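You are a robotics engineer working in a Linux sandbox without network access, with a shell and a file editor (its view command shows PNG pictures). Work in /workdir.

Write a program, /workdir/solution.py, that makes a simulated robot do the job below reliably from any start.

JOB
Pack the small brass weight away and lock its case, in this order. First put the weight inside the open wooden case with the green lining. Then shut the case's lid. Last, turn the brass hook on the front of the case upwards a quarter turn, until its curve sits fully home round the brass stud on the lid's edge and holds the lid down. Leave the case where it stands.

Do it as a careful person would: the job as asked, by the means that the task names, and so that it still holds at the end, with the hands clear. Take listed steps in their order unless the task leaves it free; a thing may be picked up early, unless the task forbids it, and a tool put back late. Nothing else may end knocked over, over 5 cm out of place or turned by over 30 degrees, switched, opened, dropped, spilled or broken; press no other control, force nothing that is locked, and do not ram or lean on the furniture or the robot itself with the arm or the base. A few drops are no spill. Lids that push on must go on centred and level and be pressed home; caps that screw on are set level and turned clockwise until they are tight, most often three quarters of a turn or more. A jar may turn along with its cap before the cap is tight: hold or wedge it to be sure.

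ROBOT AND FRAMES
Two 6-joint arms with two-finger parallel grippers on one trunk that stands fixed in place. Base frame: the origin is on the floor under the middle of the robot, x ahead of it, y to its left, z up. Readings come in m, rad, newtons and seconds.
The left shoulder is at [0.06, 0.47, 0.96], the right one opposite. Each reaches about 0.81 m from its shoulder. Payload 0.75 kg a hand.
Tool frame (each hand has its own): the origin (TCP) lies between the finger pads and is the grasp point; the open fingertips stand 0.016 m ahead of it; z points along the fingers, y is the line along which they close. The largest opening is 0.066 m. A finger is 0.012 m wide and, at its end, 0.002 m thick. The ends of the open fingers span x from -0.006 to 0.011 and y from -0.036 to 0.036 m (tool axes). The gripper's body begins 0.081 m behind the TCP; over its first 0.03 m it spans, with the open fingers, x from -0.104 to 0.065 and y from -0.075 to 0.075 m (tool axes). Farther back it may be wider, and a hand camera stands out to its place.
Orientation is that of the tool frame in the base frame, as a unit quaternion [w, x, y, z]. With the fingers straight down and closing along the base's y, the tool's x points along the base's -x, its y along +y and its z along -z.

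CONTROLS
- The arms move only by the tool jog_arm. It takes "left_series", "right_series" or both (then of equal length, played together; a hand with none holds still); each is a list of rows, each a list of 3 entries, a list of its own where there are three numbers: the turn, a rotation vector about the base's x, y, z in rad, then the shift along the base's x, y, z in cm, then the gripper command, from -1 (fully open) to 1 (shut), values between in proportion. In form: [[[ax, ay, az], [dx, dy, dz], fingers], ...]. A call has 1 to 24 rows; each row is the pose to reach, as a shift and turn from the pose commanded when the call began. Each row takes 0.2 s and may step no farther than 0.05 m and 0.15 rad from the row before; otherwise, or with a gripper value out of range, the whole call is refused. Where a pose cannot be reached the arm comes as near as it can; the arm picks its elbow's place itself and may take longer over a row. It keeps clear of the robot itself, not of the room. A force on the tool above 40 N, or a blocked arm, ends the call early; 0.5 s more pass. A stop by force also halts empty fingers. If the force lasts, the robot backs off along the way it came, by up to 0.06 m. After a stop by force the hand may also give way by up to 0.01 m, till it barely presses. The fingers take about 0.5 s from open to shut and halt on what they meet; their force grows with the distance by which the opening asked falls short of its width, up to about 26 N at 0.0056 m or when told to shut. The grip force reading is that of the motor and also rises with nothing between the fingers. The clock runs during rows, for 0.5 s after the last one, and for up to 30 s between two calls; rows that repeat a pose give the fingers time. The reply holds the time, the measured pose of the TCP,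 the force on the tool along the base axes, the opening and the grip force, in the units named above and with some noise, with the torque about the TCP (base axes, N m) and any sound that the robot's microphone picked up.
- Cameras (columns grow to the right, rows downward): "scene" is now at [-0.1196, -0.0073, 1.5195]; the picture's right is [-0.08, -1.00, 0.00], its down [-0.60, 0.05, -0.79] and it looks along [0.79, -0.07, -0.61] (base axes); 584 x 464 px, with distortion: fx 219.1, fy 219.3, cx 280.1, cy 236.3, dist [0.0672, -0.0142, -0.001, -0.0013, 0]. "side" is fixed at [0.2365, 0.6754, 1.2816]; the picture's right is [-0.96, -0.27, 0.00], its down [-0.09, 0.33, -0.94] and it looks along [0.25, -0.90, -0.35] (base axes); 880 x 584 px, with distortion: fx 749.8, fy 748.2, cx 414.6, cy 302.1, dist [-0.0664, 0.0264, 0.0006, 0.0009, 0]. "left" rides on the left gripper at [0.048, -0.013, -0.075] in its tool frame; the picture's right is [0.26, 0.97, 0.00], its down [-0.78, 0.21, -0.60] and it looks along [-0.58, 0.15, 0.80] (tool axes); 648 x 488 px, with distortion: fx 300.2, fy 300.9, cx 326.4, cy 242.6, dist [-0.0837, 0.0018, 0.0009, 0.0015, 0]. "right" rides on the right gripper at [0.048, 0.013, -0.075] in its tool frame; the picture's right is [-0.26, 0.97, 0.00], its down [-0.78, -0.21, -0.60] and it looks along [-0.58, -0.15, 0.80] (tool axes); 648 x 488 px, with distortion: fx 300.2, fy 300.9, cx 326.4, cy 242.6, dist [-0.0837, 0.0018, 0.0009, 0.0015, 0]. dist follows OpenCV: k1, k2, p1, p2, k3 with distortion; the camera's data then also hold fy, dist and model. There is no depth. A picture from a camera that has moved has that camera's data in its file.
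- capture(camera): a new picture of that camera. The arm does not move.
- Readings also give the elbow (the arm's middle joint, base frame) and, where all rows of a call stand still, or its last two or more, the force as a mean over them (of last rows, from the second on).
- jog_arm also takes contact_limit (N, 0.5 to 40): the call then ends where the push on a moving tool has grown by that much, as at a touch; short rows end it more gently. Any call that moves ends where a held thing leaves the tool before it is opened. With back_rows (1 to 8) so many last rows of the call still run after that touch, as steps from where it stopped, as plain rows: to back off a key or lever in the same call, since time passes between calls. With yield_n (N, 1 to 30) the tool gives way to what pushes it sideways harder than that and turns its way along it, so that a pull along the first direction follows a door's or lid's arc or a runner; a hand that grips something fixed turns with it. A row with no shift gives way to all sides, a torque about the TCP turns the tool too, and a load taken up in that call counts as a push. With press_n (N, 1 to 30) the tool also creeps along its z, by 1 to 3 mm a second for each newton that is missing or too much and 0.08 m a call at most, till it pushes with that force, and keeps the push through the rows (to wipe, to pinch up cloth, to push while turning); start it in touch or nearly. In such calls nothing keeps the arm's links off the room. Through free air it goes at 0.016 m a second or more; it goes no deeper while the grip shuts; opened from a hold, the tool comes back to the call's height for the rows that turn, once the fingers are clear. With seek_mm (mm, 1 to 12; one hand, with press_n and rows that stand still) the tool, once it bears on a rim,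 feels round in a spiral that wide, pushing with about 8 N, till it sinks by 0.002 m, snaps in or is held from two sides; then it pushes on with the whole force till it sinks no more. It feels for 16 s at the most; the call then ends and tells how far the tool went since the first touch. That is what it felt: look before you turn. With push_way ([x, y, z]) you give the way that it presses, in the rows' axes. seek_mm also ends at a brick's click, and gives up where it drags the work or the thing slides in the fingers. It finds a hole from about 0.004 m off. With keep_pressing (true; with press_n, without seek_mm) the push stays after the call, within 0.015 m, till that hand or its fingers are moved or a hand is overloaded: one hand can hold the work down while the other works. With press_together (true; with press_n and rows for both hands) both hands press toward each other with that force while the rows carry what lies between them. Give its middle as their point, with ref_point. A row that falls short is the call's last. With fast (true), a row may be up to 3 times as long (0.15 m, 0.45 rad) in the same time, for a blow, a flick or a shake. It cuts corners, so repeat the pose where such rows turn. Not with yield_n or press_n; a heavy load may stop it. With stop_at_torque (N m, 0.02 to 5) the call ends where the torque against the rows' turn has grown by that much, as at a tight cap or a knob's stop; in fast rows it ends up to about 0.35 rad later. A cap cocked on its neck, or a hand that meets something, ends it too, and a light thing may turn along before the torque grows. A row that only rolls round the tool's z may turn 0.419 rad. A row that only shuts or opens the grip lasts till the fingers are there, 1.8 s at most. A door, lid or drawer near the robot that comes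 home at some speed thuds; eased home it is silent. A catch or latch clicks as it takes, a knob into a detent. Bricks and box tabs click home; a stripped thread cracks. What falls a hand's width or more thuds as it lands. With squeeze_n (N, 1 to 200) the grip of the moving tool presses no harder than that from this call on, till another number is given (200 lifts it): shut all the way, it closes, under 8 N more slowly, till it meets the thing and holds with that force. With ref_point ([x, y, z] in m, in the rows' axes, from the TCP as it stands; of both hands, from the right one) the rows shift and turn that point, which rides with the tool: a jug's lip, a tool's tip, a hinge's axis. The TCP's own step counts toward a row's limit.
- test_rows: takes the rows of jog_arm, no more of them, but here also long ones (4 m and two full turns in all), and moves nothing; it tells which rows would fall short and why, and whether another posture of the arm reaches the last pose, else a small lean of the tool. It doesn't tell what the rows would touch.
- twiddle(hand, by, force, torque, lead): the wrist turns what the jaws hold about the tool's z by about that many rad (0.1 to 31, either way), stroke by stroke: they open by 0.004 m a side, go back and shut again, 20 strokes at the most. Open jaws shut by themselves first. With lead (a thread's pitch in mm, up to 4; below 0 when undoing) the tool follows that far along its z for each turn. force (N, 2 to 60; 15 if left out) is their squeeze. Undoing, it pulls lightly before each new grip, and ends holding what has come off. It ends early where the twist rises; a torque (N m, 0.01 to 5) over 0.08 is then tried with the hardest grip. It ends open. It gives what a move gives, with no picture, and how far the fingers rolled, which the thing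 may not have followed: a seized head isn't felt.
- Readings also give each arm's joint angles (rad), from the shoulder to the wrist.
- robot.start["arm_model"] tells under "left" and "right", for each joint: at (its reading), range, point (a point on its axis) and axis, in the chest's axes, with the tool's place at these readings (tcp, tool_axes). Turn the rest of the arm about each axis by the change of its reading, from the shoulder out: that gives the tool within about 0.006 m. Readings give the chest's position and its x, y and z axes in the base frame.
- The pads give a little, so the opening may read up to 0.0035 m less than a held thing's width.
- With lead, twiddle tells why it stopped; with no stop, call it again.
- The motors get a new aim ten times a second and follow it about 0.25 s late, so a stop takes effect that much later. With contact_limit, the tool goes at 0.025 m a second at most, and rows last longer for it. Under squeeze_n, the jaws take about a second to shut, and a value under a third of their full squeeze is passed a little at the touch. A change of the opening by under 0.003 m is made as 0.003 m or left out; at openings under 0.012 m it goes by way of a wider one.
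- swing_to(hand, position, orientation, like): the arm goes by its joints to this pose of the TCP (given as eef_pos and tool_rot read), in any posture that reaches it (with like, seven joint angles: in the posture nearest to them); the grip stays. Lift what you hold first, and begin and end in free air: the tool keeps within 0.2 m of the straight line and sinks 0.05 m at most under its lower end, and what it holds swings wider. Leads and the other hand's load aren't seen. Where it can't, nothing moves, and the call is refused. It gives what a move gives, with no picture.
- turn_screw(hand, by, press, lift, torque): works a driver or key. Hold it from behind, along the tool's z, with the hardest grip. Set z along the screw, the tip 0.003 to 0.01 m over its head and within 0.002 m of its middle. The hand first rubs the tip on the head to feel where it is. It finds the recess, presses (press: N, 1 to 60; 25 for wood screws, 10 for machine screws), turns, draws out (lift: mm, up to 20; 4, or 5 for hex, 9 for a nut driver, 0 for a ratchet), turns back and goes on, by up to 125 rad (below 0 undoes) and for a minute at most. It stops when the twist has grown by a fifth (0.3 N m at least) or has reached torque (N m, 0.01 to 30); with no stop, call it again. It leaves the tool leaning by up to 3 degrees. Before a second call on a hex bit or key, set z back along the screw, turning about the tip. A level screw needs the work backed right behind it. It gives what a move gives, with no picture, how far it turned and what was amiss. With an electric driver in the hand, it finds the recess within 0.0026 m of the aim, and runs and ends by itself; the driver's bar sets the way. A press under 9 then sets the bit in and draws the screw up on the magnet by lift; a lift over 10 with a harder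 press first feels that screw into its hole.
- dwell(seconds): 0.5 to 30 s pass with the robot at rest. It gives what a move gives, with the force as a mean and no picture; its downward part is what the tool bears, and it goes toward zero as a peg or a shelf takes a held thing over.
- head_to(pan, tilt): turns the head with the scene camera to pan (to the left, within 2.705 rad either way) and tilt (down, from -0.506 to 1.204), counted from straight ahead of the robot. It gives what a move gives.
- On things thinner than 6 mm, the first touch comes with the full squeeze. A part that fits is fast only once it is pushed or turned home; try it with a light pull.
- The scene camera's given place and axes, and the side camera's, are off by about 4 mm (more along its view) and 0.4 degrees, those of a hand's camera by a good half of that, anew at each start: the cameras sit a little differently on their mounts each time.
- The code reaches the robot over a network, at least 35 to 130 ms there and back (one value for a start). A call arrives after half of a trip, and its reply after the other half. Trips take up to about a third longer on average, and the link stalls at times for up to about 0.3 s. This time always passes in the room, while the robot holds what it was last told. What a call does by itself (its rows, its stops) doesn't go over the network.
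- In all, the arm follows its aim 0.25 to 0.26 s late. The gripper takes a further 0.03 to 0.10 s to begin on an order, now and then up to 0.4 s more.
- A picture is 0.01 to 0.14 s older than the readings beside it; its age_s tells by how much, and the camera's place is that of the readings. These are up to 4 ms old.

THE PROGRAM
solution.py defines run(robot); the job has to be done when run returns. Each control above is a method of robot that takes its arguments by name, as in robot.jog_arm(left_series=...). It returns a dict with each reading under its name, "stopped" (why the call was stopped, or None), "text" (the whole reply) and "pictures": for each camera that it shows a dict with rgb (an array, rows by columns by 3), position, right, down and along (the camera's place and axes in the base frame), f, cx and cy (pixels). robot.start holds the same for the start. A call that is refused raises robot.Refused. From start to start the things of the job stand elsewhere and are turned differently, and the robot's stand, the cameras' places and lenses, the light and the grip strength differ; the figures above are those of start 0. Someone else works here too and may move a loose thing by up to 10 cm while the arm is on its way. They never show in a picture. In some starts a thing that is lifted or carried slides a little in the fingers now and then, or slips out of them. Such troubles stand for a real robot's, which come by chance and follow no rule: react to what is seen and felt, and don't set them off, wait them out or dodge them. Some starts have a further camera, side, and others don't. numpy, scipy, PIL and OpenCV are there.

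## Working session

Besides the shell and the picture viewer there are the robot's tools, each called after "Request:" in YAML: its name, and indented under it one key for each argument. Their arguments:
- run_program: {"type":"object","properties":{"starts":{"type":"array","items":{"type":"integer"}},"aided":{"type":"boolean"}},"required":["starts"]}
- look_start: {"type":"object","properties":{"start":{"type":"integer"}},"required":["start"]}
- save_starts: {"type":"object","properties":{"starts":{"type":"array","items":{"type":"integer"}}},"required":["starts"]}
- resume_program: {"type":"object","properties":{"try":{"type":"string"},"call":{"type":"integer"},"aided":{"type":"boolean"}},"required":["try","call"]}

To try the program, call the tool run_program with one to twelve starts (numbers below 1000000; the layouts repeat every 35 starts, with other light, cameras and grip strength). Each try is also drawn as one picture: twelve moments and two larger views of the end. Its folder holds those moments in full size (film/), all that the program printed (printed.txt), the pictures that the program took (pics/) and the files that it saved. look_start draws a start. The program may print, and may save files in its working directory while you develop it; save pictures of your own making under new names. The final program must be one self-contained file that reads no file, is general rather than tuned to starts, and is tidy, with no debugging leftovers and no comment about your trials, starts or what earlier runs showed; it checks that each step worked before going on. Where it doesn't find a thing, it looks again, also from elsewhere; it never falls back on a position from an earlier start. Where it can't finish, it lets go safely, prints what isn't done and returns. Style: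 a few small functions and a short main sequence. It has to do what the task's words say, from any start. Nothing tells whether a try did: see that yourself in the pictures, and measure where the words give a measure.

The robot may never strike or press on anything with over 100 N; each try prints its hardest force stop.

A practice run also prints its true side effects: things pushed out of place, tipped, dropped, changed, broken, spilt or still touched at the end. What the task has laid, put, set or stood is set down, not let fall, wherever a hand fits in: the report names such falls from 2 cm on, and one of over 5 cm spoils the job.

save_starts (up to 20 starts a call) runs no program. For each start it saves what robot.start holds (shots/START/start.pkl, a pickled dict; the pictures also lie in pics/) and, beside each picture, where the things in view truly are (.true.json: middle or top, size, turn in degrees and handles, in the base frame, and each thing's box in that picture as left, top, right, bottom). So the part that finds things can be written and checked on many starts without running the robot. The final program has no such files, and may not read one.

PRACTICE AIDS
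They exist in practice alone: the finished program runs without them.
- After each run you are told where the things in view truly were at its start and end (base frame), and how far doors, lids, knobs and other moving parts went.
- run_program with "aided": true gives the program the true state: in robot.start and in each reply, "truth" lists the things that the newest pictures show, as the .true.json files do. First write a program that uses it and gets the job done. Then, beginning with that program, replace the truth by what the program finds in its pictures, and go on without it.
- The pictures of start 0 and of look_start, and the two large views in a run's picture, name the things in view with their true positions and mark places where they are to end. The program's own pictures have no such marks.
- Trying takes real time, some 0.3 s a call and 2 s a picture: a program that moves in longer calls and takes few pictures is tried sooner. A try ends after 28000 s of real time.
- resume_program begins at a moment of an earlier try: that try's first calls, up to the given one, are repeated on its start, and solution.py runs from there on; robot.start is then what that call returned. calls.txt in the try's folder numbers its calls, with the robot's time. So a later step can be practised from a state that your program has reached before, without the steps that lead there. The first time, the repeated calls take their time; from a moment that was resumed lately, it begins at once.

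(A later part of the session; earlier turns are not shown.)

View /workdir/v/a.png

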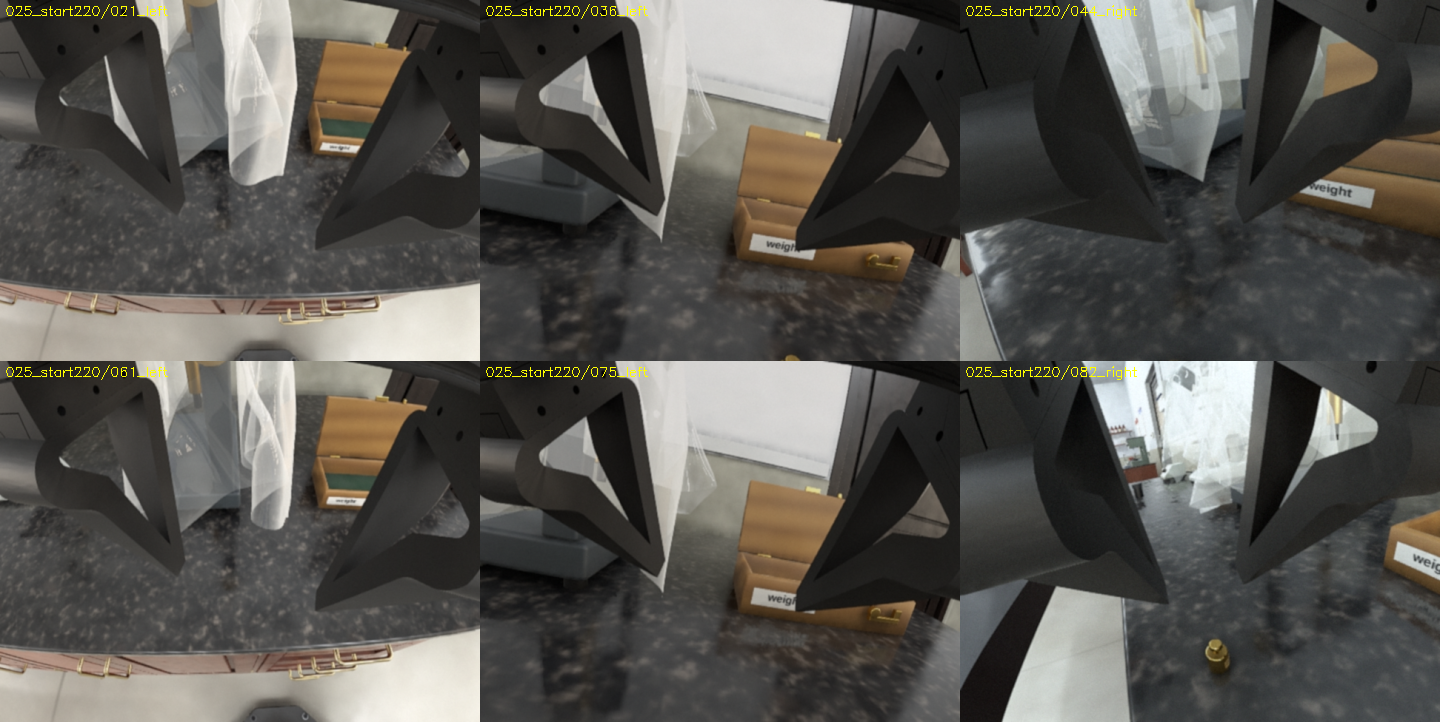

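View /workdir/v/b.png

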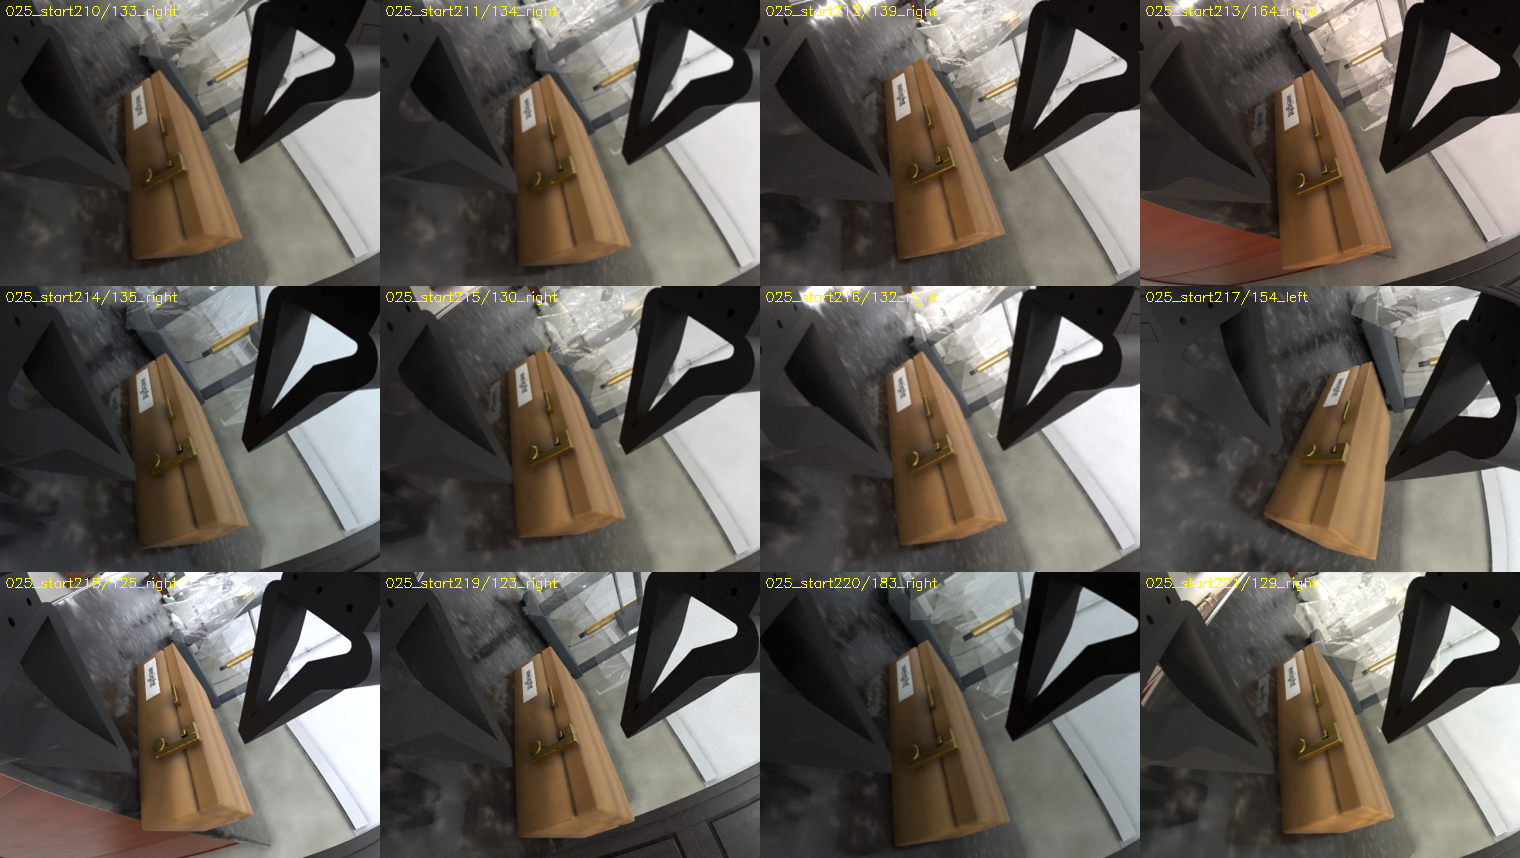

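Request:
run_program:
  starts: [222,223,224,225,226,227,228,229,230,231,232,233]

```text
start 222: the program ran to its end; ended at 274 s after 110 calls; force stops 0; side effects: none; picture: runs/026_start222/film.png
truly, at the start (base frame, m): 20 gram weight middle [0.466, 0.118, 0.86], turned 31.0 degrees; weight case middle [0.478, -0.034, 0.872], turned -81.0 degrees; weight case lid middle [0.549, -0.022, 0.947], turned to 100.0 degrees (shut 0.0, open 100.0); weight case hook middle [0.43, -0.101, 0.873], turned to 90.0 degrees (shut 0.0, open 90.0); travelling microscope screw drum middle [0.554, 0.368, 1.12], turned to 0.0 degrees (shut 0.0, open 3600.0)
truly, at the end (base frame, m): 20 gram weight middle [0.49, -0.001, 0.868], turned 41.0 degrees; weight case middle [0.481, -0.026, 0.872], turned -80.0 degrees; weight case lid middle [0.481, -0.026, 0.902], turned to -0.0 degrees (shut 0.0, open 100.0); weight case hook middle [0.432, -0.084, 0.889], turned to 0.0 degrees (shut 0.0, open 90.0); travelling microscope screw drum middle [0.554, 0.368, 1.12], turned to 0.0 degrees (shut 0.0, open 3600.0)
truly, parts that move: weight case lid turns from 0 (shut) to 100 (open) degrees: 100 at the start, -0 to 100 on the way, -0 at the end; weight case hook turns from 0 (shut) to 90 (open) degrees: 90 at the start, -0 to 90 on the way, 0 at the end; travelling microscope screw drum turns from 0 (shut) to 3600 (open) degrees: 0 at the start, 0 to 0 on the way, 0 at the end; microscope bench third top drawer slides from 0 (shut) to 370 (open) mm: 0 at the start, 0 to 0 on the way, 0 at the end; microscope bench third upper drawer slides from 0 (shut) to 370 (open) mm: 0 at the start, 0 to 0 on the way, 0 at the end
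Done.

start 223: the program ran to its end; ended at 328 s after 124 calls; force stops 0; side effects: none; picture: runs/026_start223/film.png
truly, at the start (base frame, m): 20 gram weight middle [0.429, 0.248, 0.86], turned 175.0 degrees; weight case middle [0.547, 0.146, 0.872], turned -97.0 degrees; weight case lid middle [0.619, 0.137, 0.947], turned to 100.0 degrees (shut 0.0, open 100.0); weight case hook middle [0.482, 0.095, 0.873], turned to 90.0 degrees (shut 0.0, open 90.0); travelling microscope screw drum middle [0.554, 0.418, 1.12], turned to 0.0 degrees (shut 0.0, open 3600.0); travelling microscope cover middle [0.733, 0.442, 1.06], its own corners [[0.981, 0.594, 0.85], [0.513, 0.605, 0.85], [0.509, 0.308, 0.877], [0.967, 0.359, 0.915]], 23% lying open
truly, at the end (base frame, m): 20 gram weight middle [0.56, 0.147, 0.868], turned 162.0 degrees; weight case middle [0.548, 0.148, 0.872], turned -97.0 degrees; weight case lid middle [0.548, 0.148, 0.902], turned to -0.0 degrees (shut 0.0, open 100.0); weight case hook middle [0.483, 0.107, 0.889], turned to 0.0 degrees (shut 0.0, open 90.0); travelling microscope screw drum middle [0.554, 0.418, 1.12], turned to 0.0 degrees (shut 0.0, open 3600.0)
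truly, parts that move: weight case lid turns from 0 (shut) to 100 (open) degrees: 100 at the start, -0 to 100 on the way, -0 at the end; weight case hook turns from 0 (shut) to 90 (open) degrees: 90 at the start, -0 to 90 on the way, 0 at the end; travelling microscope screw drum turns from 0 (shut) to 3600 (open) degrees: 0 at the start, 0 to 0 on the way, 0 at the end; microscope bench third top drawer slides from 0 (shut) to 370 (open) mm: 0 at the start, 0 to 0 on the way, 0 at the end; microscope bench third upper drawer slides from 0 (shut) to 370 (open) mm: 0 at the start, 0 to 0 on the way, 0 at the end; travelling microscope carriage slides from 0 (shut) to 50 (open) mm: 0 at the start, 0 to 0 on the way, 0 at the end
Done.

start 224: the program ran to its end; ended at 275 s after 120 calls; force stops 0; side effects: none; picture: runs/026_start224/film.png
truly, at the start (base frame, m): 20 gram weight middle [0.489, 0.185, 0.86], turned -1.0 degrees; weight case middle [0.55, 0.05, 0.872], turned -90.0 degrees; weight case lid middle [0.622, 0.05, 0.947], turned to 100.0 degrees (shut 0.0, open 100.0); weight case hook middle [0.491, -0.008, 0.873], turned to 90.0 degrees (shut 0.0, open 90.0); travelling microscope screw drum middle [0.554, 0.368, 1.12], turned to 0.0 degrees (shut 0.0, open 3600.0)
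truly, at the end (base frame, m): 20 gram weight middle [0.563, 0.08, 0.868], turned 11.0 degrees; weight case middle [0.553, 0.052, 0.872], turned -90.0 degrees; weight case lid middle [0.553, 0.052, 0.902], turned to -0.0 degrees (shut 0.0, open 100.0); weight case hook middle [0.495, 0.003, 0.889], turned to 0.0 degrees (shut 0.0, open 90.0); travelling microscope screw drum middle [0.554, 0.368, 1.12], turned to 0.0 degrees (shut 0.0, open 3600.0)
truly, parts that move: weight case lid turns from 0 (shut) to 100 (open) degrees: 100 at the start, -0 to 100 on the way, -0 at the end; weight case hook turns from 0 (shut) to 90 (open) degrees: 90 at the start, -0 to 90 on the way, 0 at the end; travelling microscope screw drum turns from 0 (shut) to 3600 (open) degrees: 0 at the start, 0 to 0 on the way, 0 at the end; microscope bench third top drawer slides from 0 (shut) to 370 (open) mm: 0 at the start, 0 to 0 on the way, 0 at the end; microscope bench third upper drawer slides from 0 (shut) to 370 (open) mm: 0 at the start, 0 to 0 on the way, 0 at the end; travelling microscope zero button slides from 0 (shut) to 3 (open) mm: -0 at the start, -0 to -0 on the way, -0 at the end; travelling microscope carriage slides from 0 (shut) to 50 (open) mm: 0 at the start, 0 to 0 on the way, 0 at the end
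Done.

start 225: the program ran to its end; ended at 275 s after 112 calls; force stops 0; side effects: none; picture: runs/026_start225/film.png
truly, at the start (base frame, m): 20 gram weight middle [0.448, 0.062, 0.86], turned 130.0 degrees; weight case middle [0.596, 0.024, 0.872], turned -76.0 degrees; weight case lid middle [0.666, 0.042, 0.947], turned to 100.0 degrees (shut 0.0, open 100.0); weight case hook middle [0.554, -0.047, 0.873], turned to 90.0 degrees (shut 0.0, open 90.0); travelling microscope screw drum middle [0.554, 0.368, 1.12], turned to 0.0 degrees (shut 0.0, open 3600.0)
truly, at the end (base frame, m): 20 gram weight middle [0.599, 0.061, 0.868], turned 123.0 degrees; weight case middle [0.596, 0.025, 0.872], turned -75.0 degrees; weight case lid middle [0.596, 0.025, 0.902], turned to -0.0 degrees (shut 0.0, open 100.0); weight case hook middle [0.552, -0.037, 0.889], turned to 0.0 degrees (shut 0.0, open 90.0); travelling microscope screw drum middle [0.554, 0.368, 1.12], turned to 0.0 degrees (shut 0.0, open 3600.0)
truly, parts that move: weight case lid turns from 0 (shut) to 100 (open) degrees: 100 at the start, -0 to 100 on the way, -0 at the end; weight case hook turns from 0 (shut) to 90 (open) degrees: 90 at the start, -0 to 90 on the way, 0 at the end; travelling microscope screw drum turns from 0 (shut) to 3600 (open) degrees: 0 at the start, 0 to 0 on the way, 0 at the end; microscope bench third top drawer slides from 0 (shut) to 370 (open) mm: 0 at the start, 0 to 0 on the way, 0 at the end; microscope bench third upper drawer slides from 0 (shut) to 370 (open) mm: 0 at the start, 0 to 0 on the way, 0 at the end; travelling microscope carriage slides from 0 (shut) to 50 (open) mm: 0 at the start, 0 to 0 on the way, 0 at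 the end
Done.

start 226: the program ran to its end; ended at 249 s after 100 calls; force stops 0; side effects: none; picture: runs/026_start226/film.png
truly, at the start (base frame, m): 20 gram weight middle [0.459, 0.143, 0.86], turned 109.0 degrees; weight case middle [0.489, -0.009, 0.872], turned -97.0 degrees; weight case lid middle [0.561, -0.018, 0.947], turned to 100.0 degrees (shut 0.0, open 100.0); weight case hook middle [0.423, -0.059, 0.873], turned to 90.0 degrees (shut 0.0, open 90.0); travelling microscope screw drum middle [0.604, 0.368, 1.12], turned to 0.0 degrees (shut 0.0, open 3600.0)
truly, at the end (base frame, m): 20 gram weight middle [0.507, 0.02, 0.868], turned 116.0 degrees; weight case middle [0.493, -0.006, 0.872], turned -98.0 degrees; weight case lid middle [0.492, -0.006, 0.902], turned to -0.0 degrees (shut 0.0, open 100.0); weight case hook middle [0.428, -0.046, 0.889], turned to 0.0 degrees (shut 0.0, open 90.0); travelling microscope screw drum middle [0.604, 0.368, 1.12], turned to 0.0 degrees (shut 0.0, open 3600.0)
truly, parts that move: weight case lid turns from 0 (shut) to 100 (open) degrees: 100 at the start, -0 to 100 on the way, -0 at the end; weight case hook turns from 0 (shut) to 90 (open) degrees: 90 at the start, -0 to 90 on the way, 0 at the end; travelling microscope screw drum turns from 0 (shut) to 3600 (open) degrees: 0 at the start, 0 to 0 on the way, 0 at the end; microscope bench third top drawer slides from 0 (shut) to 370 (open) mm: 0 at the start, 0 to 0 on the way, 0 at the end; microscope bench third upper drawer slides from 0 (shut) to 370 (open) mm: 0 at the start, 0 to 0 on the way, 0 at the end
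Done.

start 227: the program ran to its end; ended at 275 s after 108 calls; force stops 0; side effects: none; picture: runs/026_start227/film.png
truly, at the start (base frame, m): 20 gram weight middle [0.428, 0.129, 0.86], turned 150.0 degrees; weight case middle [0.55, 0.05, 0.872], turned -90.0 degrees; weight case lid middle [0.622, 0.05, 0.947], turned to 100.0 degrees (shut 0.0, open 100.0); weight case hook middle [0.491, -0.008, 0.873], turned to 90.0 degrees (shut 0.0, open 90.0); travelling microscope screw drum middle [0.554, 0.368, 1.12], turned to 0.0 degrees (shut 0.0, open 3600.0)
truly, at the end (base frame, m): 20 gram weight middle [0.563, 0.085, 0.868], turned 160.0 degrees; weight case middle [0.554, 0.052, 0.872], turned -90.0 degrees; weight case lid middle [0.554, 0.052, 0.902], turned to -0.0 degrees (shut 0.0, open 100.0); weight case hook middle [0.496, 0.004, 0.889], turned to 0.0 degrees (shut 0.0, open 90.0); travelling microscope screw drum middle [0.554, 0.368, 1.12], turned to 0.0 degrees (shut 0.0, open 3600.0)
truly, parts that move: weight case lid turns from 0 (shut) to 100 (open) degrees: 100 at the start, -0 to 100 on the way, -0 at the end; weight case hook turns from 0 (shut) to 90 (open) degrees: 90 at the start, -0 to 90 on the way, 0 at the end; travelling microscope screw drum turns from 0 (shut) to 3600 (open) degrees: 0 at the start, 0 to 0 on the way, 0 at the end; microscope bench third top drawer slides from 0 (shut) to 370 (open) mm: 0 at the start, 0 to 0 on the way, 0 at the end; microscope bench third upper drawer slides from 0 (shut) to 370 (open) mm: 0 at the start, 0 to 0 on the way, 0 at the end; travelling microscope carriage slides from 0 (shut) to 50 (open) mm: 0 at the start, 0 to 0 on the way, 0 at the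 end
Done.

start 228: the program ran to its end; ended at 275 s after 111 calls; force stops 2, the hardest at 40 N; side effects: none; picture: runs/026_start228/film.png
truly, at the start (base frame, m): 20 gram weight middle [0.453, 0.15, 0.86], turned -102.0 degrees; weight case middle [0.491, -0.07, 0.872], turned -94.0 degrees; weight case lid middle [0.563, -0.076, 0.947], turned to 100.0 degrees (shut 0.0, open 100.0); weight case hook middle [0.428, -0.124, 0.873], turned to 90.0 degrees (shut 0.0, open 90.0); travelling microscope screw drum middle [0.554, 0.368, 1.12], turned to 0.0 degrees (shut 0.0, open 3600.0)
truly, at the end (base frame, m): 20 gram weight middle [0.5, -0.026, 0.868], turned -116.0 degrees; weight case middle [0.494, -0.067, 0.872], turned -95.0 degrees; weight case lid middle [0.494, -0.067, 0.902], turned to -0.0 degrees (shut 0.0, open 100.0); weight case hook middle [0.431, -0.11, 0.889], turned to 0.0 degrees (shut 0.0, open 90.0); travelling microscope screw drum middle [0.554, 0.368, 1.12], turned to 0.0 degrees (shut 0.0, open 3600.0)
truly, parts that move: weight case lid turns from 0 (shut) to 100 (open) degrees: 100 at the start, -0 to 100 on the way, -0 at the end; weight case hook turns from 0 (shut) to 90 (open) degrees: 90 at the start, -0 to 90 on the way, 0 at the end; travelling microscope screw drum turns from 0 (shut) to 3600 (open) degrees: 0 at the start, 0 to 0 on the way, 0 at the end; microscope bench third top drawer slides from 0 (shut) to 370 (open) mm: 0 at the start, 0 to 0 on the way, 0 at the end; microscope bench third upper drawer slides from 0 (shut) to 370 (open) mm: 0 at the start, 0 to 0 on the way, 0 at the end
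Done.

start 229: the program ran to its end; ended at 323 s after 124 calls; force stops 0; side effects: none; picture: runs/026_start229/film.png
truly, at the start (base frame, m): 20 gram weight middle [0.59, 0.199, 0.86], turned -14.0 degrees; weight case middle [0.446, 0.092, 0.872], turned -104.0 degrees; weight case lid middle [0.516, 0.074, 0.947], turned to 100.0 degrees (shut 0.0, open 100.0); weight case hook middle [0.375, 0.05, 0.873], turned to 90.0 degrees (shut 0.0, open 90.0); travelling microscope screw drum middle [0.554, 0.368, 1.12], turned to 0.0 degrees (shut 0.0, open 3600.0)
truly, at the end (base frame, m): 20 gram weight middle [0.434, 0.09, 0.868], turned 50.0 degrees; weight case middle [0.448, 0.093, 0.872], turned -105.0 degrees; weight case lid middle [0.447, 0.093, 0.902], turned to -0.0 degrees (shut 0.0, open 100.0); weight case hook middle [0.379, 0.061, 0.889], turned to 0.0 degrees (shut 0.0, open 90.0); travelling microscope screw drum middle [0.554, 0.368, 1.12], turned to 0.0 degrees (shut 0.0, open 3600.0)
truly, parts that move: weight case lid turns from 0 (shut) to 100 (open) degrees: 100 at the start, -0 to 100 on the way, -0 at the end; weight case hook turns from 0 (shut) to 90 (open) degrees: 90 at the start, -0 to 90 on the way, 0 at the end; travelling microscope screw drum turns from 0 (shut) to 3600 (open) degrees: 0 at the start, 0 to 0 on the way, 0 at the end; microscope bench third top drawer slides from 0 (shut) to 370 (open) mm: 0 at the start, 0 to 0 on the way, 0 at the end; travelling microscope carriage slides from 0 (shut) to 50 (open) mm: 0 at the start, 0 to 0 on the way, 0 at the end; microscope bench third upper drawer slides from 0 (shut) to 370 (open) mm: 0 at the start, 0 to 0 on the way, 0 at the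 end
Done.

start 230: the program ran to its end; ended at 281 s after 108 calls; force stops 0; side effects: none; picture: runs/026_start230/film.png
truly, at the start (base frame, m): 20 gram weight middle [0.46, 0.041, 0.86], turned -84.0 degrees; weight case middle [0.557, -0.033, 0.872], turned -96.0 degrees; weight case lid middle [0.629, -0.041, 0.947], turned to 100.0 degrees (shut 0.0, open 100.0); weight case hook middle [0.493, -0.085, 0.873], turned to 90.0 degrees (shut 0.0, open 90.0); travelling microscope screw drum middle [0.554, 0.268, 1.12], turned to 0.0 degrees (shut 0.0, open 3600.0)
truly, at the end (base frame, m): 20 gram weight middle [0.565, -0.066, 0.868], turned -136.0 degrees; weight case middle [0.56, -0.032, 0.872], turned -95.0 degrees; weight case lid middle [0.56, -0.032, 0.902], turned to -0.0 degrees (shut 0.0, open 100.0); weight case hook middle [0.497, -0.074, 0.889], turned to 0.0 degrees (shut 0.0, open 90.0); travelling microscope screw drum middle [0.554, 0.268, 1.12], turned to 0.0 degrees (shut 0.0, open 3600.0)
truly, parts that move: weight case lid turns from 0 (shut) to 100 (open) degrees: 100 at the start, -0 to 100 on the way, -0 at the end; weight case hook turns from 0 (shut) to 90 (open) degrees: 90 at the start, -0 to 90 on the way, 0 at the end; travelling microscope screw drum turns from 0 (shut) to 3600 (open) degrees: 0 at the start, 0 to 0 on the way, 0 at the end; microscope bench third top drawer slides from 0 (shut) to 370 (open) mm: 0 at the start, 0 to 0 on the way, 0 at the end; microscope bench third upper drawer slides from 0 (shut) to 370 (open) mm: 0 at the start, 0 to 0 on the way, 0 at the end; travelling microscope carriage slides from 0 (shut) to 50 (open) mm: 0 at the start, 0 to 0 on the way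, 0 at the end
Done.

start 231: the program ran to its end; ended at 274 s after 110 calls; force stops 0; side effects: none; picture: runs/026_start231/film.png
truly, at the start (base frame, m): 20 gram weight middle [0.462, 0.099, 0.86], turned -123.0 degrees; weight case middle [0.565, 0.03, 0.872], turned -80.0 degrees; weight case lid middle [0.636, 0.042, 0.947], turned to 100.0 degrees (shut 0.0, open 100.0); weight case hook middle [0.517, -0.037, 0.873], turned to 90.0 degrees (shut 0.0, open 90.0); travelling microscope screw drum middle [0.554, 0.318, 1.12], turned to 0.0 degrees (shut 0.0, open 3600.0)
truly, at the end (base frame, m): 20 gram weight middle [0.569, 0.062, 0.868], turned -137.0 degrees; weight case middle [0.569, 0.034, 0.872], turned -80.0 degrees; weight case lid middle [0.569, 0.034, 0.902], turned to -0.0 degrees (shut 0.0, open 100.0); weight case hook middle [0.52, -0.024, 0.889], turned to 0.0 degrees (shut 0.0, open 90.0); travelling microscope screw drum middle [0.554, 0.318, 1.12], turned to 0.0 degrees (shut 0.0, open 3600.0)
truly, parts that move: weight case lid turns from 0 (shut) to 100 (open) degrees: 100 at the start, -0 to 100 on the way, -0 at the end; weight case hook turns from 0 (shut) to 90 (open) degrees: 90 at the start, -0 to 90 on the way, 0 at the end; travelling microscope screw drum turns from 0 (shut) to 3600 (open) degrees: 0 at the start, 0 to 0 on the way, 0 at the end; microscope bench third top drawer slides from 0 (shut) to 370 (open) mm: 0 at the start, 0 to 0 on the way, 0 at the end; microscope bench third upper drawer slides from 0 (shut) to 370 (open) mm: 0 at the start, 0 to 0 on the way, 0 at the end; travelling microscope carriage slides from 0 (shut) to 50 (open) mm: 0 at the start, 0 to 0 on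 the way, 0 at the end
Done.

start 232: the program ran to its end; ended at 330 s after 128 calls; force stops 0; side effects: none; picture: runs/026_start232/film.png
truly, at the start (base frame, m): 20 gram weight middle [0.442, 0.171, 0.86], turned 89.0 degrees; weight case middle [0.585, 0.082, 0.872], turned -94.0 degrees; weight case lid middle [0.657, 0.077, 0.947], turned to 100.0 degrees (shut 0.0, open 100.0); weight case hook middle [0.523, 0.028, 0.873], turned to 90.0 degrees (shut 0.0, open 90.0); travelling microscope screw drum middle [0.554, 0.418, 1.12], turned to 0.0 degrees (shut 0.0, open 3600.0)
truly, at the end (base frame, m): 20 gram weight middle [0.599, 0.111, 0.868], turned 73.0 degrees; weight case middle [0.586, 0.082, 0.872], turned -94.0 degrees; weight case lid middle [0.586, 0.082, 0.902], turned to -0.0 degrees (shut 0.0, open 100.0); weight case hook middle [0.524, 0.038, 0.889], turned to 0.0 degrees (shut 0.0, open 90.0); travelling microscope screw drum middle [0.554, 0.418, 1.12], turned to 0.0 degrees (shut 0.0, open 3600.0)
truly, parts that move: weight case lid turns from 0 (shut) to 100 (open) degrees: 100 at the start, -0 to 100 on the way, -0 at the end; weight case hook turns from 0 (shut) to 90 (open) degrees: 90 at the start, -0 to 90 on the way, 0 at the end; travelling microscope screw drum turns from 0 (shut) to 3600 (open) degrees: 0 at the start, 0 to 0 on the way, 0 at the end; microscope bench third top drawer slides from 0 (shut) to 370 (open) mm: 0 at the start, 0 to 0 on the way, 0 at the end; microscope bench third upper drawer slides from 0 (shut) to 370 (open) mm: 0 at the start, 0 to 0 on the way, 0 at the end; travelling microscope zero button slides from 0 (shut) to 3 (open) mm: -0 at the start, -0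 to -0 on the way, -0 at the end; travelling microscope carriage slides from 0 (shut) to 50 (open) mm: 0 at the start, 0 to 0 on the way, 0 at the end
Done.

start 233: the program ran to its end; ended at 263 s after 105 calls; force stops 0; side effects: none; picture: runs/026_start233/film.png
truly, at the start (base frame, m): 20 gram weight middle [0.595, 0.202, 0.86], turned -62.0 degrees; weight case middle [0.467, 0.051, 0.872], turned -78.0 degrees; weight case lid middle [0.538, 0.066, 0.947], turned to 100.0 degrees (shut 0.0, open 100.0); weight case hook middle [0.422, -0.019, 0.873], turned to 90.0 degrees (shut 0.0, open 90.0); travelling microscope screw drum middle [0.554, 0.418, 1.12], turned to 0.0 degrees (shut 0.0, open 3600.0)
truly, at the end (base frame, m): 20 gram weight middle [0.482, 0.074, 0.868], turned -18.0 degrees; weight case middle [0.472, 0.055, 0.872], turned -79.0 degrees; weight case lid middle [0.472, 0.055, 0.902], turned to -0.0 degrees (shut 0.0, open 100.0); weight case hook middle [0.424, -0.004, 0.889], turned to 0.0 degrees (shut 0.0, open 90.0); travelling microscope screw drum middle [0.554, 0.418, 1.12], turned to 0.0 degrees (shut 0.0, open 3600.0)
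truly, parts that move: weight case lid turns from 0 (shut) to 100 (open) degrees: 100 at the start, -0 to 100 on the way, -0 at the end; weight case hook turns from 0 (shut) to 90 (open) degrees: 90 at the start, -0 to 90 on the way, 0 at the end; travelling microscope screw drum turns from 0 (shut) to 3600 (open) degrees: 0 at the start, 0 to 0 on the way, 0 at the end; microscope bench third top drawer slides from 0 (shut) to 370 (open) mm: 0 at the start, 0 to 0 on the way, 0 at the end; travelling microscope carriage slides from 0 (shut) to 50 (open) mm: 0 at the start, 0 to 0 on the way, 0 at the end; microscope bench third upper drawer slides from 0 (shut) to 370 (open) mm: 0 at the start, 0 to 0 on the way, 0 at the end
Done.
```

```bash
cd /workdir; ls runs/026_start228 runs/026_start228/film; ls runs/026_start228/pics | grep png | tr '\n' ' '; echo; grep -n -i "stop\|force" runs/026_start228/calls.txt | cut -c1-260 | head; cut -c1-100 runs/026_start228/calls.txt | sed -n 28,62p
```

```text
runs/026_start228:
calls.txt
film
film.png
pics
printed.txt
solution.py

runs/026_start228/film:
00_0s.png
01_14s.png
02_33s.png
03_53s.png
04_84s.png
05_102s.png
06_128s.png
07_161s.png
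08_182s.png
09_216s.png
10_241s.png
11_275s.png
000_left.png 000_right.png 000_scene.png 000_side.png 007_scene.png 009_right.png 012_right.png 014_right.png 017_right.png 022_left.png 024_left.png 027_left.png 032_left.png 035_left.png 041_left.png 056_left.png 064_right.png 069_right.png 084_right.png 088_right.png 092_right.png 106_right.png 110_right.png 126_right.png 132_right.png 
28 90.2 s jog_arm
29 91.7 s jog_arm
30 95.1 s jog_arm
31 95.1 s capture
32 96.5 s jog_arm
33 97.5 s jog_arm
34 98.4 s jog_arm
35 100.2 s jog_arm
36 101.3 s jog_arm
37 102.5 s jog_arm
38 103.7 s jog_arm
39 104.8 s jog_arm
40 106.0 s jog_arm
41 108.2 s jog_arm
42 110.0 s jog_arm
43 110.0 s capture
44 127.9 s jog_arm
45 132.8 s jog_arm
46 136.8 s jog_arm
47 138.0 s jog_arm
48 143.5 s jog_arm
49 143.6 s capture
50 151.8 s jog_arm
51 156.4 s jog_arm
52 157.3 s jog_arm
53 157.4 s capture
54 158.8 s jog_arm
55 159.8 s jog_arm
56 161.2 s jog_arm
57 165.8 s jog_arm
58 167.5 s jog_arm
59 168.7 s jog_arm
60 172.6 s jog_arm
61 174.0 s jog_arm
62 175.2 s jog_arm
```

Request:
run_program:
  starts: [234,235,236,237,238,239,240,241,242,243,244]

```text
start 234: the program ran to its end; ended at 280 s after 107 calls; force stops 0; side effects: none; picture: runs/027_start234/film.png
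truly, at the start (base frame, m): 20 gram weight middle [0.471, 0.197, 0.86], turned 54.0 degrees; weight case middle [0.55, 0.1, 0.872], turned -90.0 degrees; weight case lid middle [0.622, 0.1, 0.947], turned to 100.0 degrees (shut 0.0, open 100.0); weight case hook middle [0.491, 0.042, 0.873], turned to 90.0 degrees (shut 0.0, open 90.0); travelling microscope screw drum middle [0.554, 0.418, 1.12], turned to 0.0 degrees (shut 0.0, open 3600.0)
truly, at the end (base frame, m): 20 gram weight middle [0.562, 0.109, 0.868], turned 60.0 degrees; weight case middle [0.553, 0.103, 0.872], turned -90.0 degrees; weight case lid middle [0.553, 0.103, 0.902], turned to -0.0 degrees (shut 0.0, open 100.0); weight case hook middle [0.495, 0.054, 0.889], turned to 0.0 degrees (shut 0.0, open 90.0); travelling microscope screw drum middle [0.554, 0.418, 1.12], turned to 0.0 degrees (shut 0.0, open 3600.0)
truly, parts that move: weight case lid turns from 0 (shut) to 100 (open) degrees: 100 at the start, -0 to 100 on the way, -0 at the end; weight case hook turns from 0 (shut) to 90 (open) degrees: 90 at the start, -0 to 90 on the way, 0 at the end; travelling microscope screw drum turns from 0 (shut) to 3600 (open) degrees: 0 at the start, 0 to 0 on the way, 0 at the end; microscope bench third top drawer slides from 0 (shut) to 370 (open) mm: 0 at the start, 0 to 0 on the way, 0 at the end; microscope bench third upper drawer slides from 0 (shut) to 370 (open) mm: 0 at the start, 0 to 0 on the way, 0 at the end; travelling microscope carriage slides from 0 (shut) to 50 (open) mm: 0 at the start, 0 to 0 on the way, 0 at the end
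Done.

start 235: the program ran to its end; ended at 275 s after 104 calls; force stops 0; side effects: none; picture: runs/027_start235/film.png
truly, at the start (base frame, m): 20 gram weight middle [0.41, 0.126, 0.86], turned -29.0 degrees; weight case middle [0.527, -0.04, 0.872], turned -100.0 degrees; weight case lid middle [0.598, -0.053, 0.947], turned to 100.0 degrees (shut 0.0, open 100.0); weight case hook middle [0.459, -0.087, 0.873], turned to 90.0 degrees (shut 0.0, open 90.0); travelling microscope screw drum middle [0.554, 0.368, 1.12], turned to 0.0 degrees (shut 0.0, open 3600.0)
truly, at the end (base frame, m): 20 gram weight middle [0.558, -0.008, 0.868], turned -32.0 degrees; weight case middle [0.529, -0.038, 0.872], turned -101.0 degrees; weight case lid middle [0.529, -0.038, 0.902], turned to -0.0 degrees (shut 0.0, open 100.0); weight case hook middle [0.463, -0.074, 0.889], turned to 0.0 degrees (shut 0.0, open 90.0); travelling microscope screw drum middle [0.554, 0.368, 1.12], turned to 0.0 degrees (shut 0.0, open 3600.0)
truly, parts that move: weight case lid turns from 0 (shut) to 100 (open) degrees: 100 at the start, -0 to 100 on the way, -0 at the end; weight case hook turns from 0 (shut) to 90 (open) degrees: 90 at the start, -0 to 90 on the way, 0 at the end; travelling microscope screw drum turns from 0 (shut) to 3600 (open) degrees: 0 at the start, 0 to 0 on the way, 0 at the end; microscope bench third top drawer slides from 0 (shut) to 370 (open) mm: 0 at the start, 0 to 0 on the way, 0 at the end; microscope bench third upper drawer slides from 0 (shut) to 370 (open) mm: 0 at the start, 0 to 0 on the way, 0 at the end; travelling microscope carriage slides from 0 (shut) to 50 (open) mm: 0 at the start, 0 to 0 on the way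, 0 at the end
Done.

start 236: the program ran to its end; ended at 279 s after 115 calls; force stops 0; side effects: none; picture: runs/027_start236/film.png
truly, at the start (base frame, m): 20 gram weight middle [0.432, 0.037, 0.86], turned 88.0 degrees; weight case middle [0.522, -0.021, 0.872], turned -89.0 degrees; weight case lid middle [0.594, -0.019, 0.947], turned to 100.0 degrees (shut 0.0, open 100.0); weight case hook middle [0.465, -0.08, 0.873], turned to 90.0 degrees (shut 0.0, open 90.0); travelling microscope screw drum middle [0.554, 0.318, 1.12], turned to 0.0 degrees (shut 0.0, open 3600.0)
truly, at the end (base frame, m): 20 gram weight middle [0.536, -0.05, 0.868], turned 62.0 degrees; weight case middle [0.525, -0.019, 0.872], turned -88.0 degrees; weight case lid middle [0.525, -0.019, 0.902], turned to -0.0 degrees (shut 0.0, open 100.0); weight case hook middle [0.468, -0.069, 0.889], turned to 0.0 degrees (shut 0.0, open 90.0); travelling microscope screw drum middle [0.554, 0.318, 1.12], turned to 0.0 degrees (shut 0.0, open 3600.0)
truly, parts that move: weight case lid turns from 0 (shut) to 100 (open) degrees: 100 at the start, -0 to 100 on the way, -0 at the end; weight case hook turns from 0 (shut) to 90 (open) degrees: 90 at the start, -0 to 90 on the way, 0 at the end; travelling microscope screw drum turns from 0 (shut) to 3600 (open) degrees: 0 at the start, 0 to 0 on the way, 0 at the end; microscope bench third top drawer slides from 0 (shut) to 370 (open) mm: 0 at the start, 0 to 0 on the way, 0 at the end; microscope bench third upper drawer slides from 0 (shut) to 370 (open) mm: 0 at the start, 0 to 0 on the way, 0 at the end
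Done.

start 237: the program ran to its end; ended at 326 s after 129 calls; force stops 0; side effects: traveller cover was pushed out of place; picture: runs/027_start237/film.png
truly, at the start (base frame, m): 20 gram weight middle [0.386, 0.036, 0.86], turned 149.0 degrees; weight case middle [0.602, -0.1, 0.872], turned -96.0 degrees; weight case lid middle [0.674, -0.107, 0.947], turned to 100.0 degrees (shut 0.0, open 100.0); weight case hook middle [0.538, -0.152, 0.873], turned to 90.0 degrees (shut 0.0, open 90.0); travelling microscope screw drum middle [0.554, 0.168, 1.12], turned to 0.0 degrees (shut 0.0, open 3600.0)
truly, at the end (base frame, m): 20 gram weight middle [0.61, -0.134, 0.868], turned 86.0 degrees; weight case middle [0.605, -0.098, 0.872], turned -95.0 degrees; weight case lid middle [0.605, -0.098, 0.902], turned to -0.0 degrees (shut 0.0, open 100.0); weight case hook middle [0.542, -0.141, 0.889], turned to 0.0 degrees (shut 0.0, open 90.0); travelling microscope screw drum middle [0.554, 0.168, 1.12], turned to 0.0 degrees (shut 0.0, open 3600.0)
truly, parts that move: weight case lid turns from 0 (shut) to 100 (open) degrees: 100 at the start, -0 to 100 on the way, -0 at the end; weight case hook turns from 0 (shut) to 90 (open) degrees: 90 at the start, -0 to 90 on the way, 0 at the end; travelling microscope screw drum turns from 0 (shut) to 3600 (open) degrees: 0 at the start, 0 to 0 on the way, 0 at the end; microscope bench third top drawer slides from 0 (shut) to 370 (open) mm: 0 at the start, 0 to 0 on the way, 0 at the end; microscope bench third upper drawer slides from 0 (shut) to 370 (open) mm: 0 at the start, 0 to 0 on the way, 0 at the end; travelling microscope carriage slides from 0 (shut) to 50 (open) mm: 0 at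 the start, 0 to 0 on the way, 0 at the end
Done.

start 238: the program ran to its end; ended at 279 s after 112 calls; force stops 0; side effects: none; picture: runs/027_start238/film.png
truly, at the start (base frame, m): 20 gram weight middle [0.427, 0.104, 0.86], turned -13.0 degrees; weight case middle [0.468, -0.047, 0.872], turned -99.0 degrees; weight case lid middle [0.54, -0.058, 0.947], turned to 100.0 degrees (shut 0.0, open 100.0); weight case hook middle [0.401, -0.096, 0.873], turned to 90.0 degrees (shut 0.0, open 90.0); travelling microscope screw drum middle [0.554, 0.368, 1.12], turned to 0.0 degrees (shut 0.0, open 3600.0)
truly, at the end (base frame, m): 20 gram weight middle [0.485, -0.01, 0.868], turned -5.0 degrees; weight case middle [0.469, -0.044, 0.872], turned -99.0 degrees; weight case lid middle [0.469, -0.044, 0.902], turned to -0.0 degrees (shut 0.0, open 100.0); weight case hook middle [0.404, -0.082, 0.889], turned to 0.0 degrees (shut 0.0, open 90.0); travelling microscope screw drum middle [0.554, 0.368, 1.12], turned to 0.0 degrees (shut 0.0, open 3600.0)
truly, parts that move: weight case lid turns from 0 (shut) to 100 (open) degrees: 100 at the start, -0 to 100 on the way, -0 at the end; weight case hook turns from 0 (shut) to 90 (open) degrees: 90 at the start, -0 to 90 on the way, 0 at the end; travelling microscope screw drum turns from 0 (shut) to 3600 (open) degrees: 0 at the start, 0 to 0 on the way, 0 at the end; microscope bench third top drawer slides from 0 (shut) to 370 (open) mm: 0 at the start, 0 to 0 on the way, 0 at the end; microscope bench third upper drawer slides from 0 (shut) to 370 (open) mm: 0 at the start, 0 to 0 on the way, 0 at the end
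Done.

start 239: the program ran to its end; ended at 275 s after 112 calls; force stops 0; side effects: none; picture: runs/027_start239/film.png
truly, at the start (base frame, m): 20 gram weight middle [0.464, 0.079, 0.86], turned -119.0 degrees; weight case middle [0.55, 0.05, 0.872], turned -90.0 degrees; weight case lid middle [0.622, 0.05, 0.947], turned to 100.0 degrees (shut 0.0, open 100.0); weight case hook middle [0.491, -0.008, 0.873], turned to 90.0 degrees (shut 0.0, open 90.0); travelling microscope screw drum middle [0.554, 0.368, 1.12], turned to 0.0 degrees (shut 0.0, open 3600.0)
truly, at the end (base frame, m): 20 gram weight middle [0.563, 0.075, 0.868], turned -110.0 degrees; weight case middle [0.554, 0.051, 0.872], turned -89.0 degrees; weight case lid middle [0.553, 0.051, 0.902], turned to -0.0 degrees (shut 0.0, open 100.0); weight case hook middle [0.495, 0.002, 0.889], turned to 0.0 degrees (shut 0.0, open 90.0); travelling microscope screw drum middle [0.554, 0.368, 1.12], turned to 0.0 degrees (shut 0.0, open 3600.0)
truly, parts that move: weight case lid turns from 0 (shut) to 100 (open) degrees: 100 at the start, -0 to 100 on the way, -0 at the end; weight case hook turns from 0 (shut) to 90 (open) degrees: 90 at the start, -0 to 90 on the way, 0 at the end; travelling microscope screw drum turns from 0 (shut) to 3600 (open) degrees: 0 at the start, 0 to 0 on the way, 0 at the end; microscope bench third top drawer slides from 0 (shut) to 370 (open) mm: 0 at the start, 0 to 0 on the way, 0 at the end; microscope bench third upper drawer slides from 0 (shut) to 370 (open) mm: 0 at the start, 0 to 0 on the way, 0 at the end; travelling microscope carriage slides from 0 (shut) to 50 (open) mm: 0 at the start, 0 to 0 on the way, 0 at the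 end
Done.

start 240: the program ran to its end; ended at 284 s after 108 calls; force stops 0; side effects: none; picture: runs/027_start240/film.png
truly, at the start (base frame, m): 20 gram weight middle [0.396, 0.174, 0.86], turned 178.0 degrees; weight case middle [0.44, -0.047, 0.872], turned -77.0 degrees; weight case lid middle [0.511, -0.031, 0.947], turned to 100.0 degrees (shut 0.0, open 100.0); weight case hook middle [0.396, -0.117, 0.873], turned to 90.0 degrees (shut 0.0, open 90.0); travelling microscope screw drum middle [0.554, 0.368, 1.12], turned to 0.0 degrees (shut 0.0, open 3600.0)
truly, at the end (base frame, m): 20 gram weight middle [0.444, -0.018, 0.868], turned 171.0 degrees; weight case middle [0.442, -0.038, 0.872], turned -77.0 degrees; weight case lid middle [0.442, -0.038, 0.902], turned to -0.0 degrees (shut 0.0, open 100.0); weight case hook middle [0.396, -0.099, 0.889], turned to 0.0 degrees (shut 0.0, open 90.0); travelling microscope screw drum middle [0.554, 0.368, 1.12], turned to 0.0 degrees (shut 0.0, open 3600.0)
truly, parts that move: weight case lid turns from 0 (shut) to 100 (open) degrees: 100 at the start, -0 to 100 on the way, -0 at the end; weight case hook turns from 0 (shut) to 90 (open) degrees: 90 at the start, -0 to 90 on the way, 0 at the end; travelling microscope screw drum turns from 0 (shut) to 3600 (open) degrees: 0 at the start, 0 to 0 on the way, 0 at the end; microscope bench third top drawer slides from 0 (shut) to 370 (open) mm: 0 at the start, 0 to 0 on the way, 0 at the end; microscope bench third upper drawer slides from 0 (shut) to 370 (open) mm: 0 at the start, 0 to 0 on the way, 0 at the end
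Done.

start 241: the program ran to its end; ended at 330 s after 122 calls; force stops 0; side effects: none; picture: runs/027_start241/film.png
truly, at the start (base frame, m): 20 gram weight middle [0.424, 0.242, 0.86], turned 84.0 degrees; weight case middle [0.599, 0.131, 0.872], turned -101.0 degrees; weight case lid middle [0.67, 0.118, 0.947], turned to 100.0 degrees (shut 0.0, open 100.0); weight case hook middle [0.531, 0.084, 0.873], turned to 90.0 degrees (shut 0.0, open 90.0); travelling microscope screw drum middle [0.554, 0.418, 1.12], turned to 0.0 degrees (shut 0.0, open 3600.0)
truly, at the end (base frame, m): 20 gram weight middle [0.604, 0.132, 0.868], turned 68.0 degrees; weight case middle [0.594, 0.12, 0.872], turned -101.0 degrees; weight case lid middle [0.594, 0.12, 0.902], turned to -0.0 degrees (shut 0.0, open 100.0); weight case hook middle [0.527, 0.084, 0.889], turned to 0.0 degrees (shut 0.0, open 90.0); travelling microscope screw drum middle [0.554, 0.418, 1.12], turned to 0.0 degrees (shut 0.0, open 3600.0)
truly, parts that move: weight case lid turns from 0 (shut) to 100 (open) degrees: 100 at the start, -0 to 100 on the way, -0 at the end; weight case hook turns from 0 (shut) to 90 (open) degrees: 90 at the start, -0 to 90 on the way, 0 at the end; travelling microscope screw drum turns from 0 (shut) to 3600 (open) degrees: 0 at the start, 0 to 0 on the way, 0 at the end; microscope bench third top drawer slides from 0 (shut) to 370 (open) mm: 0 at the start, 0 to 0 on the way, 0 at the end; travelling microscope carriage slides from 0 (shut) to 50 (open) mm: 0 at the start, 0 to 0 on the way, 0 at the end; microscope bench third upper drawer slides from 0 (shut) to 370 (open) mm: 0 at the start, 0 to 0 on the way, 0 at the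 end
shut_lid: the case is not as expected
Done.

start 242: the program ran to its end; ended at 303 s after 110 calls; force stops 0; side effects: none; picture: runs/027_start242/film.png
truly, at the start (base frame, m): 20 gram weight middle [0.424, 0.134, 0.86], turned -37.0 degrees; weight case middle [0.517, 0.099, 0.872], turned -98.0 degrees; weight case lid middle [0.589, 0.088, 0.947], turned to 100.0 degrees (shut 0.0, open 100.0); weight case hook middle [0.45, 0.05, 0.873], turned to 90.0 degrees (shut 0.0, open 90.0); travelling microscope screw drum middle [0.554, 0.368, 1.12], turned to 0.0 degrees (shut 0.0, open 3600.0)
truly, at the end (base frame, m): 20 gram weight middle [0.527, 0.098, 0.868], turned -43.0 degrees; weight case middle [0.517, 0.099, 0.872], turned -98.0 degrees; weight case lid middle [0.517, 0.099, 0.902], turned to -0.0 degrees (shut 0.0, open 100.0); weight case hook middle [0.452, 0.059, 0.889], turned to 0.0 degrees (shut 0.0, open 90.0); travelling microscope screw drum middle [0.554, 0.368, 1.12], turned to 0.0 degrees (shut 0.0, open 3600.0)
truly, parts that move: weight case lid turns from 0 (shut) to 100 (open) degrees: 100 at the start, -0 to 100 on the way, -0 at the end; weight case hook turns from 0 (shut) to 90 (open) degrees: 90 at the start, -0 to 90 on the way, 0 at the end; travelling microscope screw drum turns from 0 (shut) to 3600 (open) degrees: 0 at the start, 0 to 0 on the way, 0 at the end; microscope bench third top drawer slides from 0 (shut) to 370 (open) mm: 0 at the start, 0 to 0 on the way, 0 at the end; travelling microscope zero button slides from 0 (shut) to 3 (open) mm: -0 at the start, -0 to -0 on the way, -0 at the end; microscope bench third upper drawer slides from 0 (shut) to 370 (open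) mm: 0 at the start, 0 to 0 on the way, 0 at the end; travelling microscope carriage slides from 0 (shut) to 50 (open) mm: 0 at the start, 0 to 0 on the way, 0 at the end
Done.

start 243: the program ran to its end; ended at 382 s after 141 calls; force stops 0; side effects: none; picture: runs/027_start243/film.png
truly, at the start (base frame, m): 20 gram weight middle [0.46, 0.069, 0.86], turned -33.0 degrees; weight case middle [0.584, -0.036, 0.872], turned -92.0 degrees; weight case lid middle [0.656, -0.038, 0.947], turned to 100.0 degrees (shut 0.0, open 100.0); weight case hook middle [0.524, -0.093, 0.873], turned to 90.0 degrees (shut 0.0, open 90.0); travelling microscope screw drum middle [0.554, 0.268, 1.12], turned to 0.0 degrees (shut 0.0, open 3600.0)
truly, at the end (base frame, m): 20 gram weight middle [0.589, -0.062, 0.868], turned -89.0 degrees; weight case middle [0.589, -0.032, 0.872], turned -91.0 degrees; weight case lid middle [0.589, -0.032, 0.902], turned to -0.0 degrees (shut 0.0, open 100.0); weight case hook middle [0.529, -0.079, 0.889], turned to 0.0 degrees (shut 0.0, open 90.0); travelling microscope screw drum middle [0.554, 0.268, 1.12], turned to 0.0 degrees (shut 0.0, open 3600.0)
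truly, parts that move: weight case lid turns from 0 (shut) to 100 (open) degrees: 100 at the start, -0 to 100 on the way, -0 at the end; weight case hook turns from 0 (shut) to 90 (open) degrees: 90 at the start, -0 to 90 on the way, 0 at the end; travelling microscope screw drum turns from 0 (shut) to 3600 (open) degrees: 0 at the start, 0 to 0 on the way, 0 at the end; microscope bench third top drawer slides from 0 (shut) to 370 (open) mm: 0 at the start, 0 to 0 on the way, 0 at the end; microscope bench third upper drawer slides from 0 (shut) to 370 (open) mm: 0 at the start, 0 to 0 on the way, 0 at the end; travelling microscope carriage slides from 0 (shut) to 50 (open) mm: 0 at the start, 0 to 0 on the way, 0 at the end
pack_weight: the weight is gone from its place
Done.

start 244: the program ran to its end; ended at 298 s after 119 calls; force stops 0; side effects: none; picture: runs/027_start244/film.png
truly, at the start (base frame, m): 20 gram weight middle [0.465, -0.013, 0.86], turned 106.0 degrees; weight case middle [0.582, -0.074, 0.872], turned -102.0 degrees; weight case lid middle [0.653, -0.089, 0.947], turned to 100.0 degrees (shut 0.0, open 100.0); weight case hook middle [0.512, -0.118, 0.873], turned to 90.0 degrees (shut 0.0, open 90.0); travelling microscope screw drum middle [0.554, 0.268, 1.12], turned to 0.0 degrees (shut 0.0, open 3600.0)
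truly, at the end (base frame, m): 20 gram weight middle [0.591, -0.104, 0.868], turned 50.0 degrees; weight case middle [0.587, -0.072, 0.872], turned -101.0 degrees; weight case lid middle [0.587, -0.072, 0.902], turned to -0.0 degrees (shut 0.0, open 100.0); weight case hook middle [0.52, -0.108, 0.889], turned to 0.0 degrees (shut 0.0, open 90.0); travelling microscope screw drum middle [0.554, 0.268, 1.12], turned to 0.0 degrees (shut 0.0, open 3600.0)
truly, parts that move: weight case lid turns from 0 (shut) to 100 (open) degrees: 100 at the start, -0 to 100 on the way, -0 at the end; weight case hook turns from 0 (shut) to 90 (open) degrees: 90 at the start, -0 to 90 on the way, 0 at the end; travelling microscope screw drum turns from 0 (shut) to 3600 (open) degrees: 0 at the start, 0 to 0 on the way, 0 at the end; microscope bench third top drawer slides from 0 (shut) to 370 (open) mm: 0 at the start, 0 to 0 on the way, 0 at the end; microscope bench third upper drawer slides from 0 (shut) to 370 (open) mm: 0 at the start, 0 to 0 on the way, 0 at the end; travelling microscope carriage slides from 0 (shut) to 50 (open) mm: 0 at the start, 0 to 0 on the way, 0 at the end
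Done.
```

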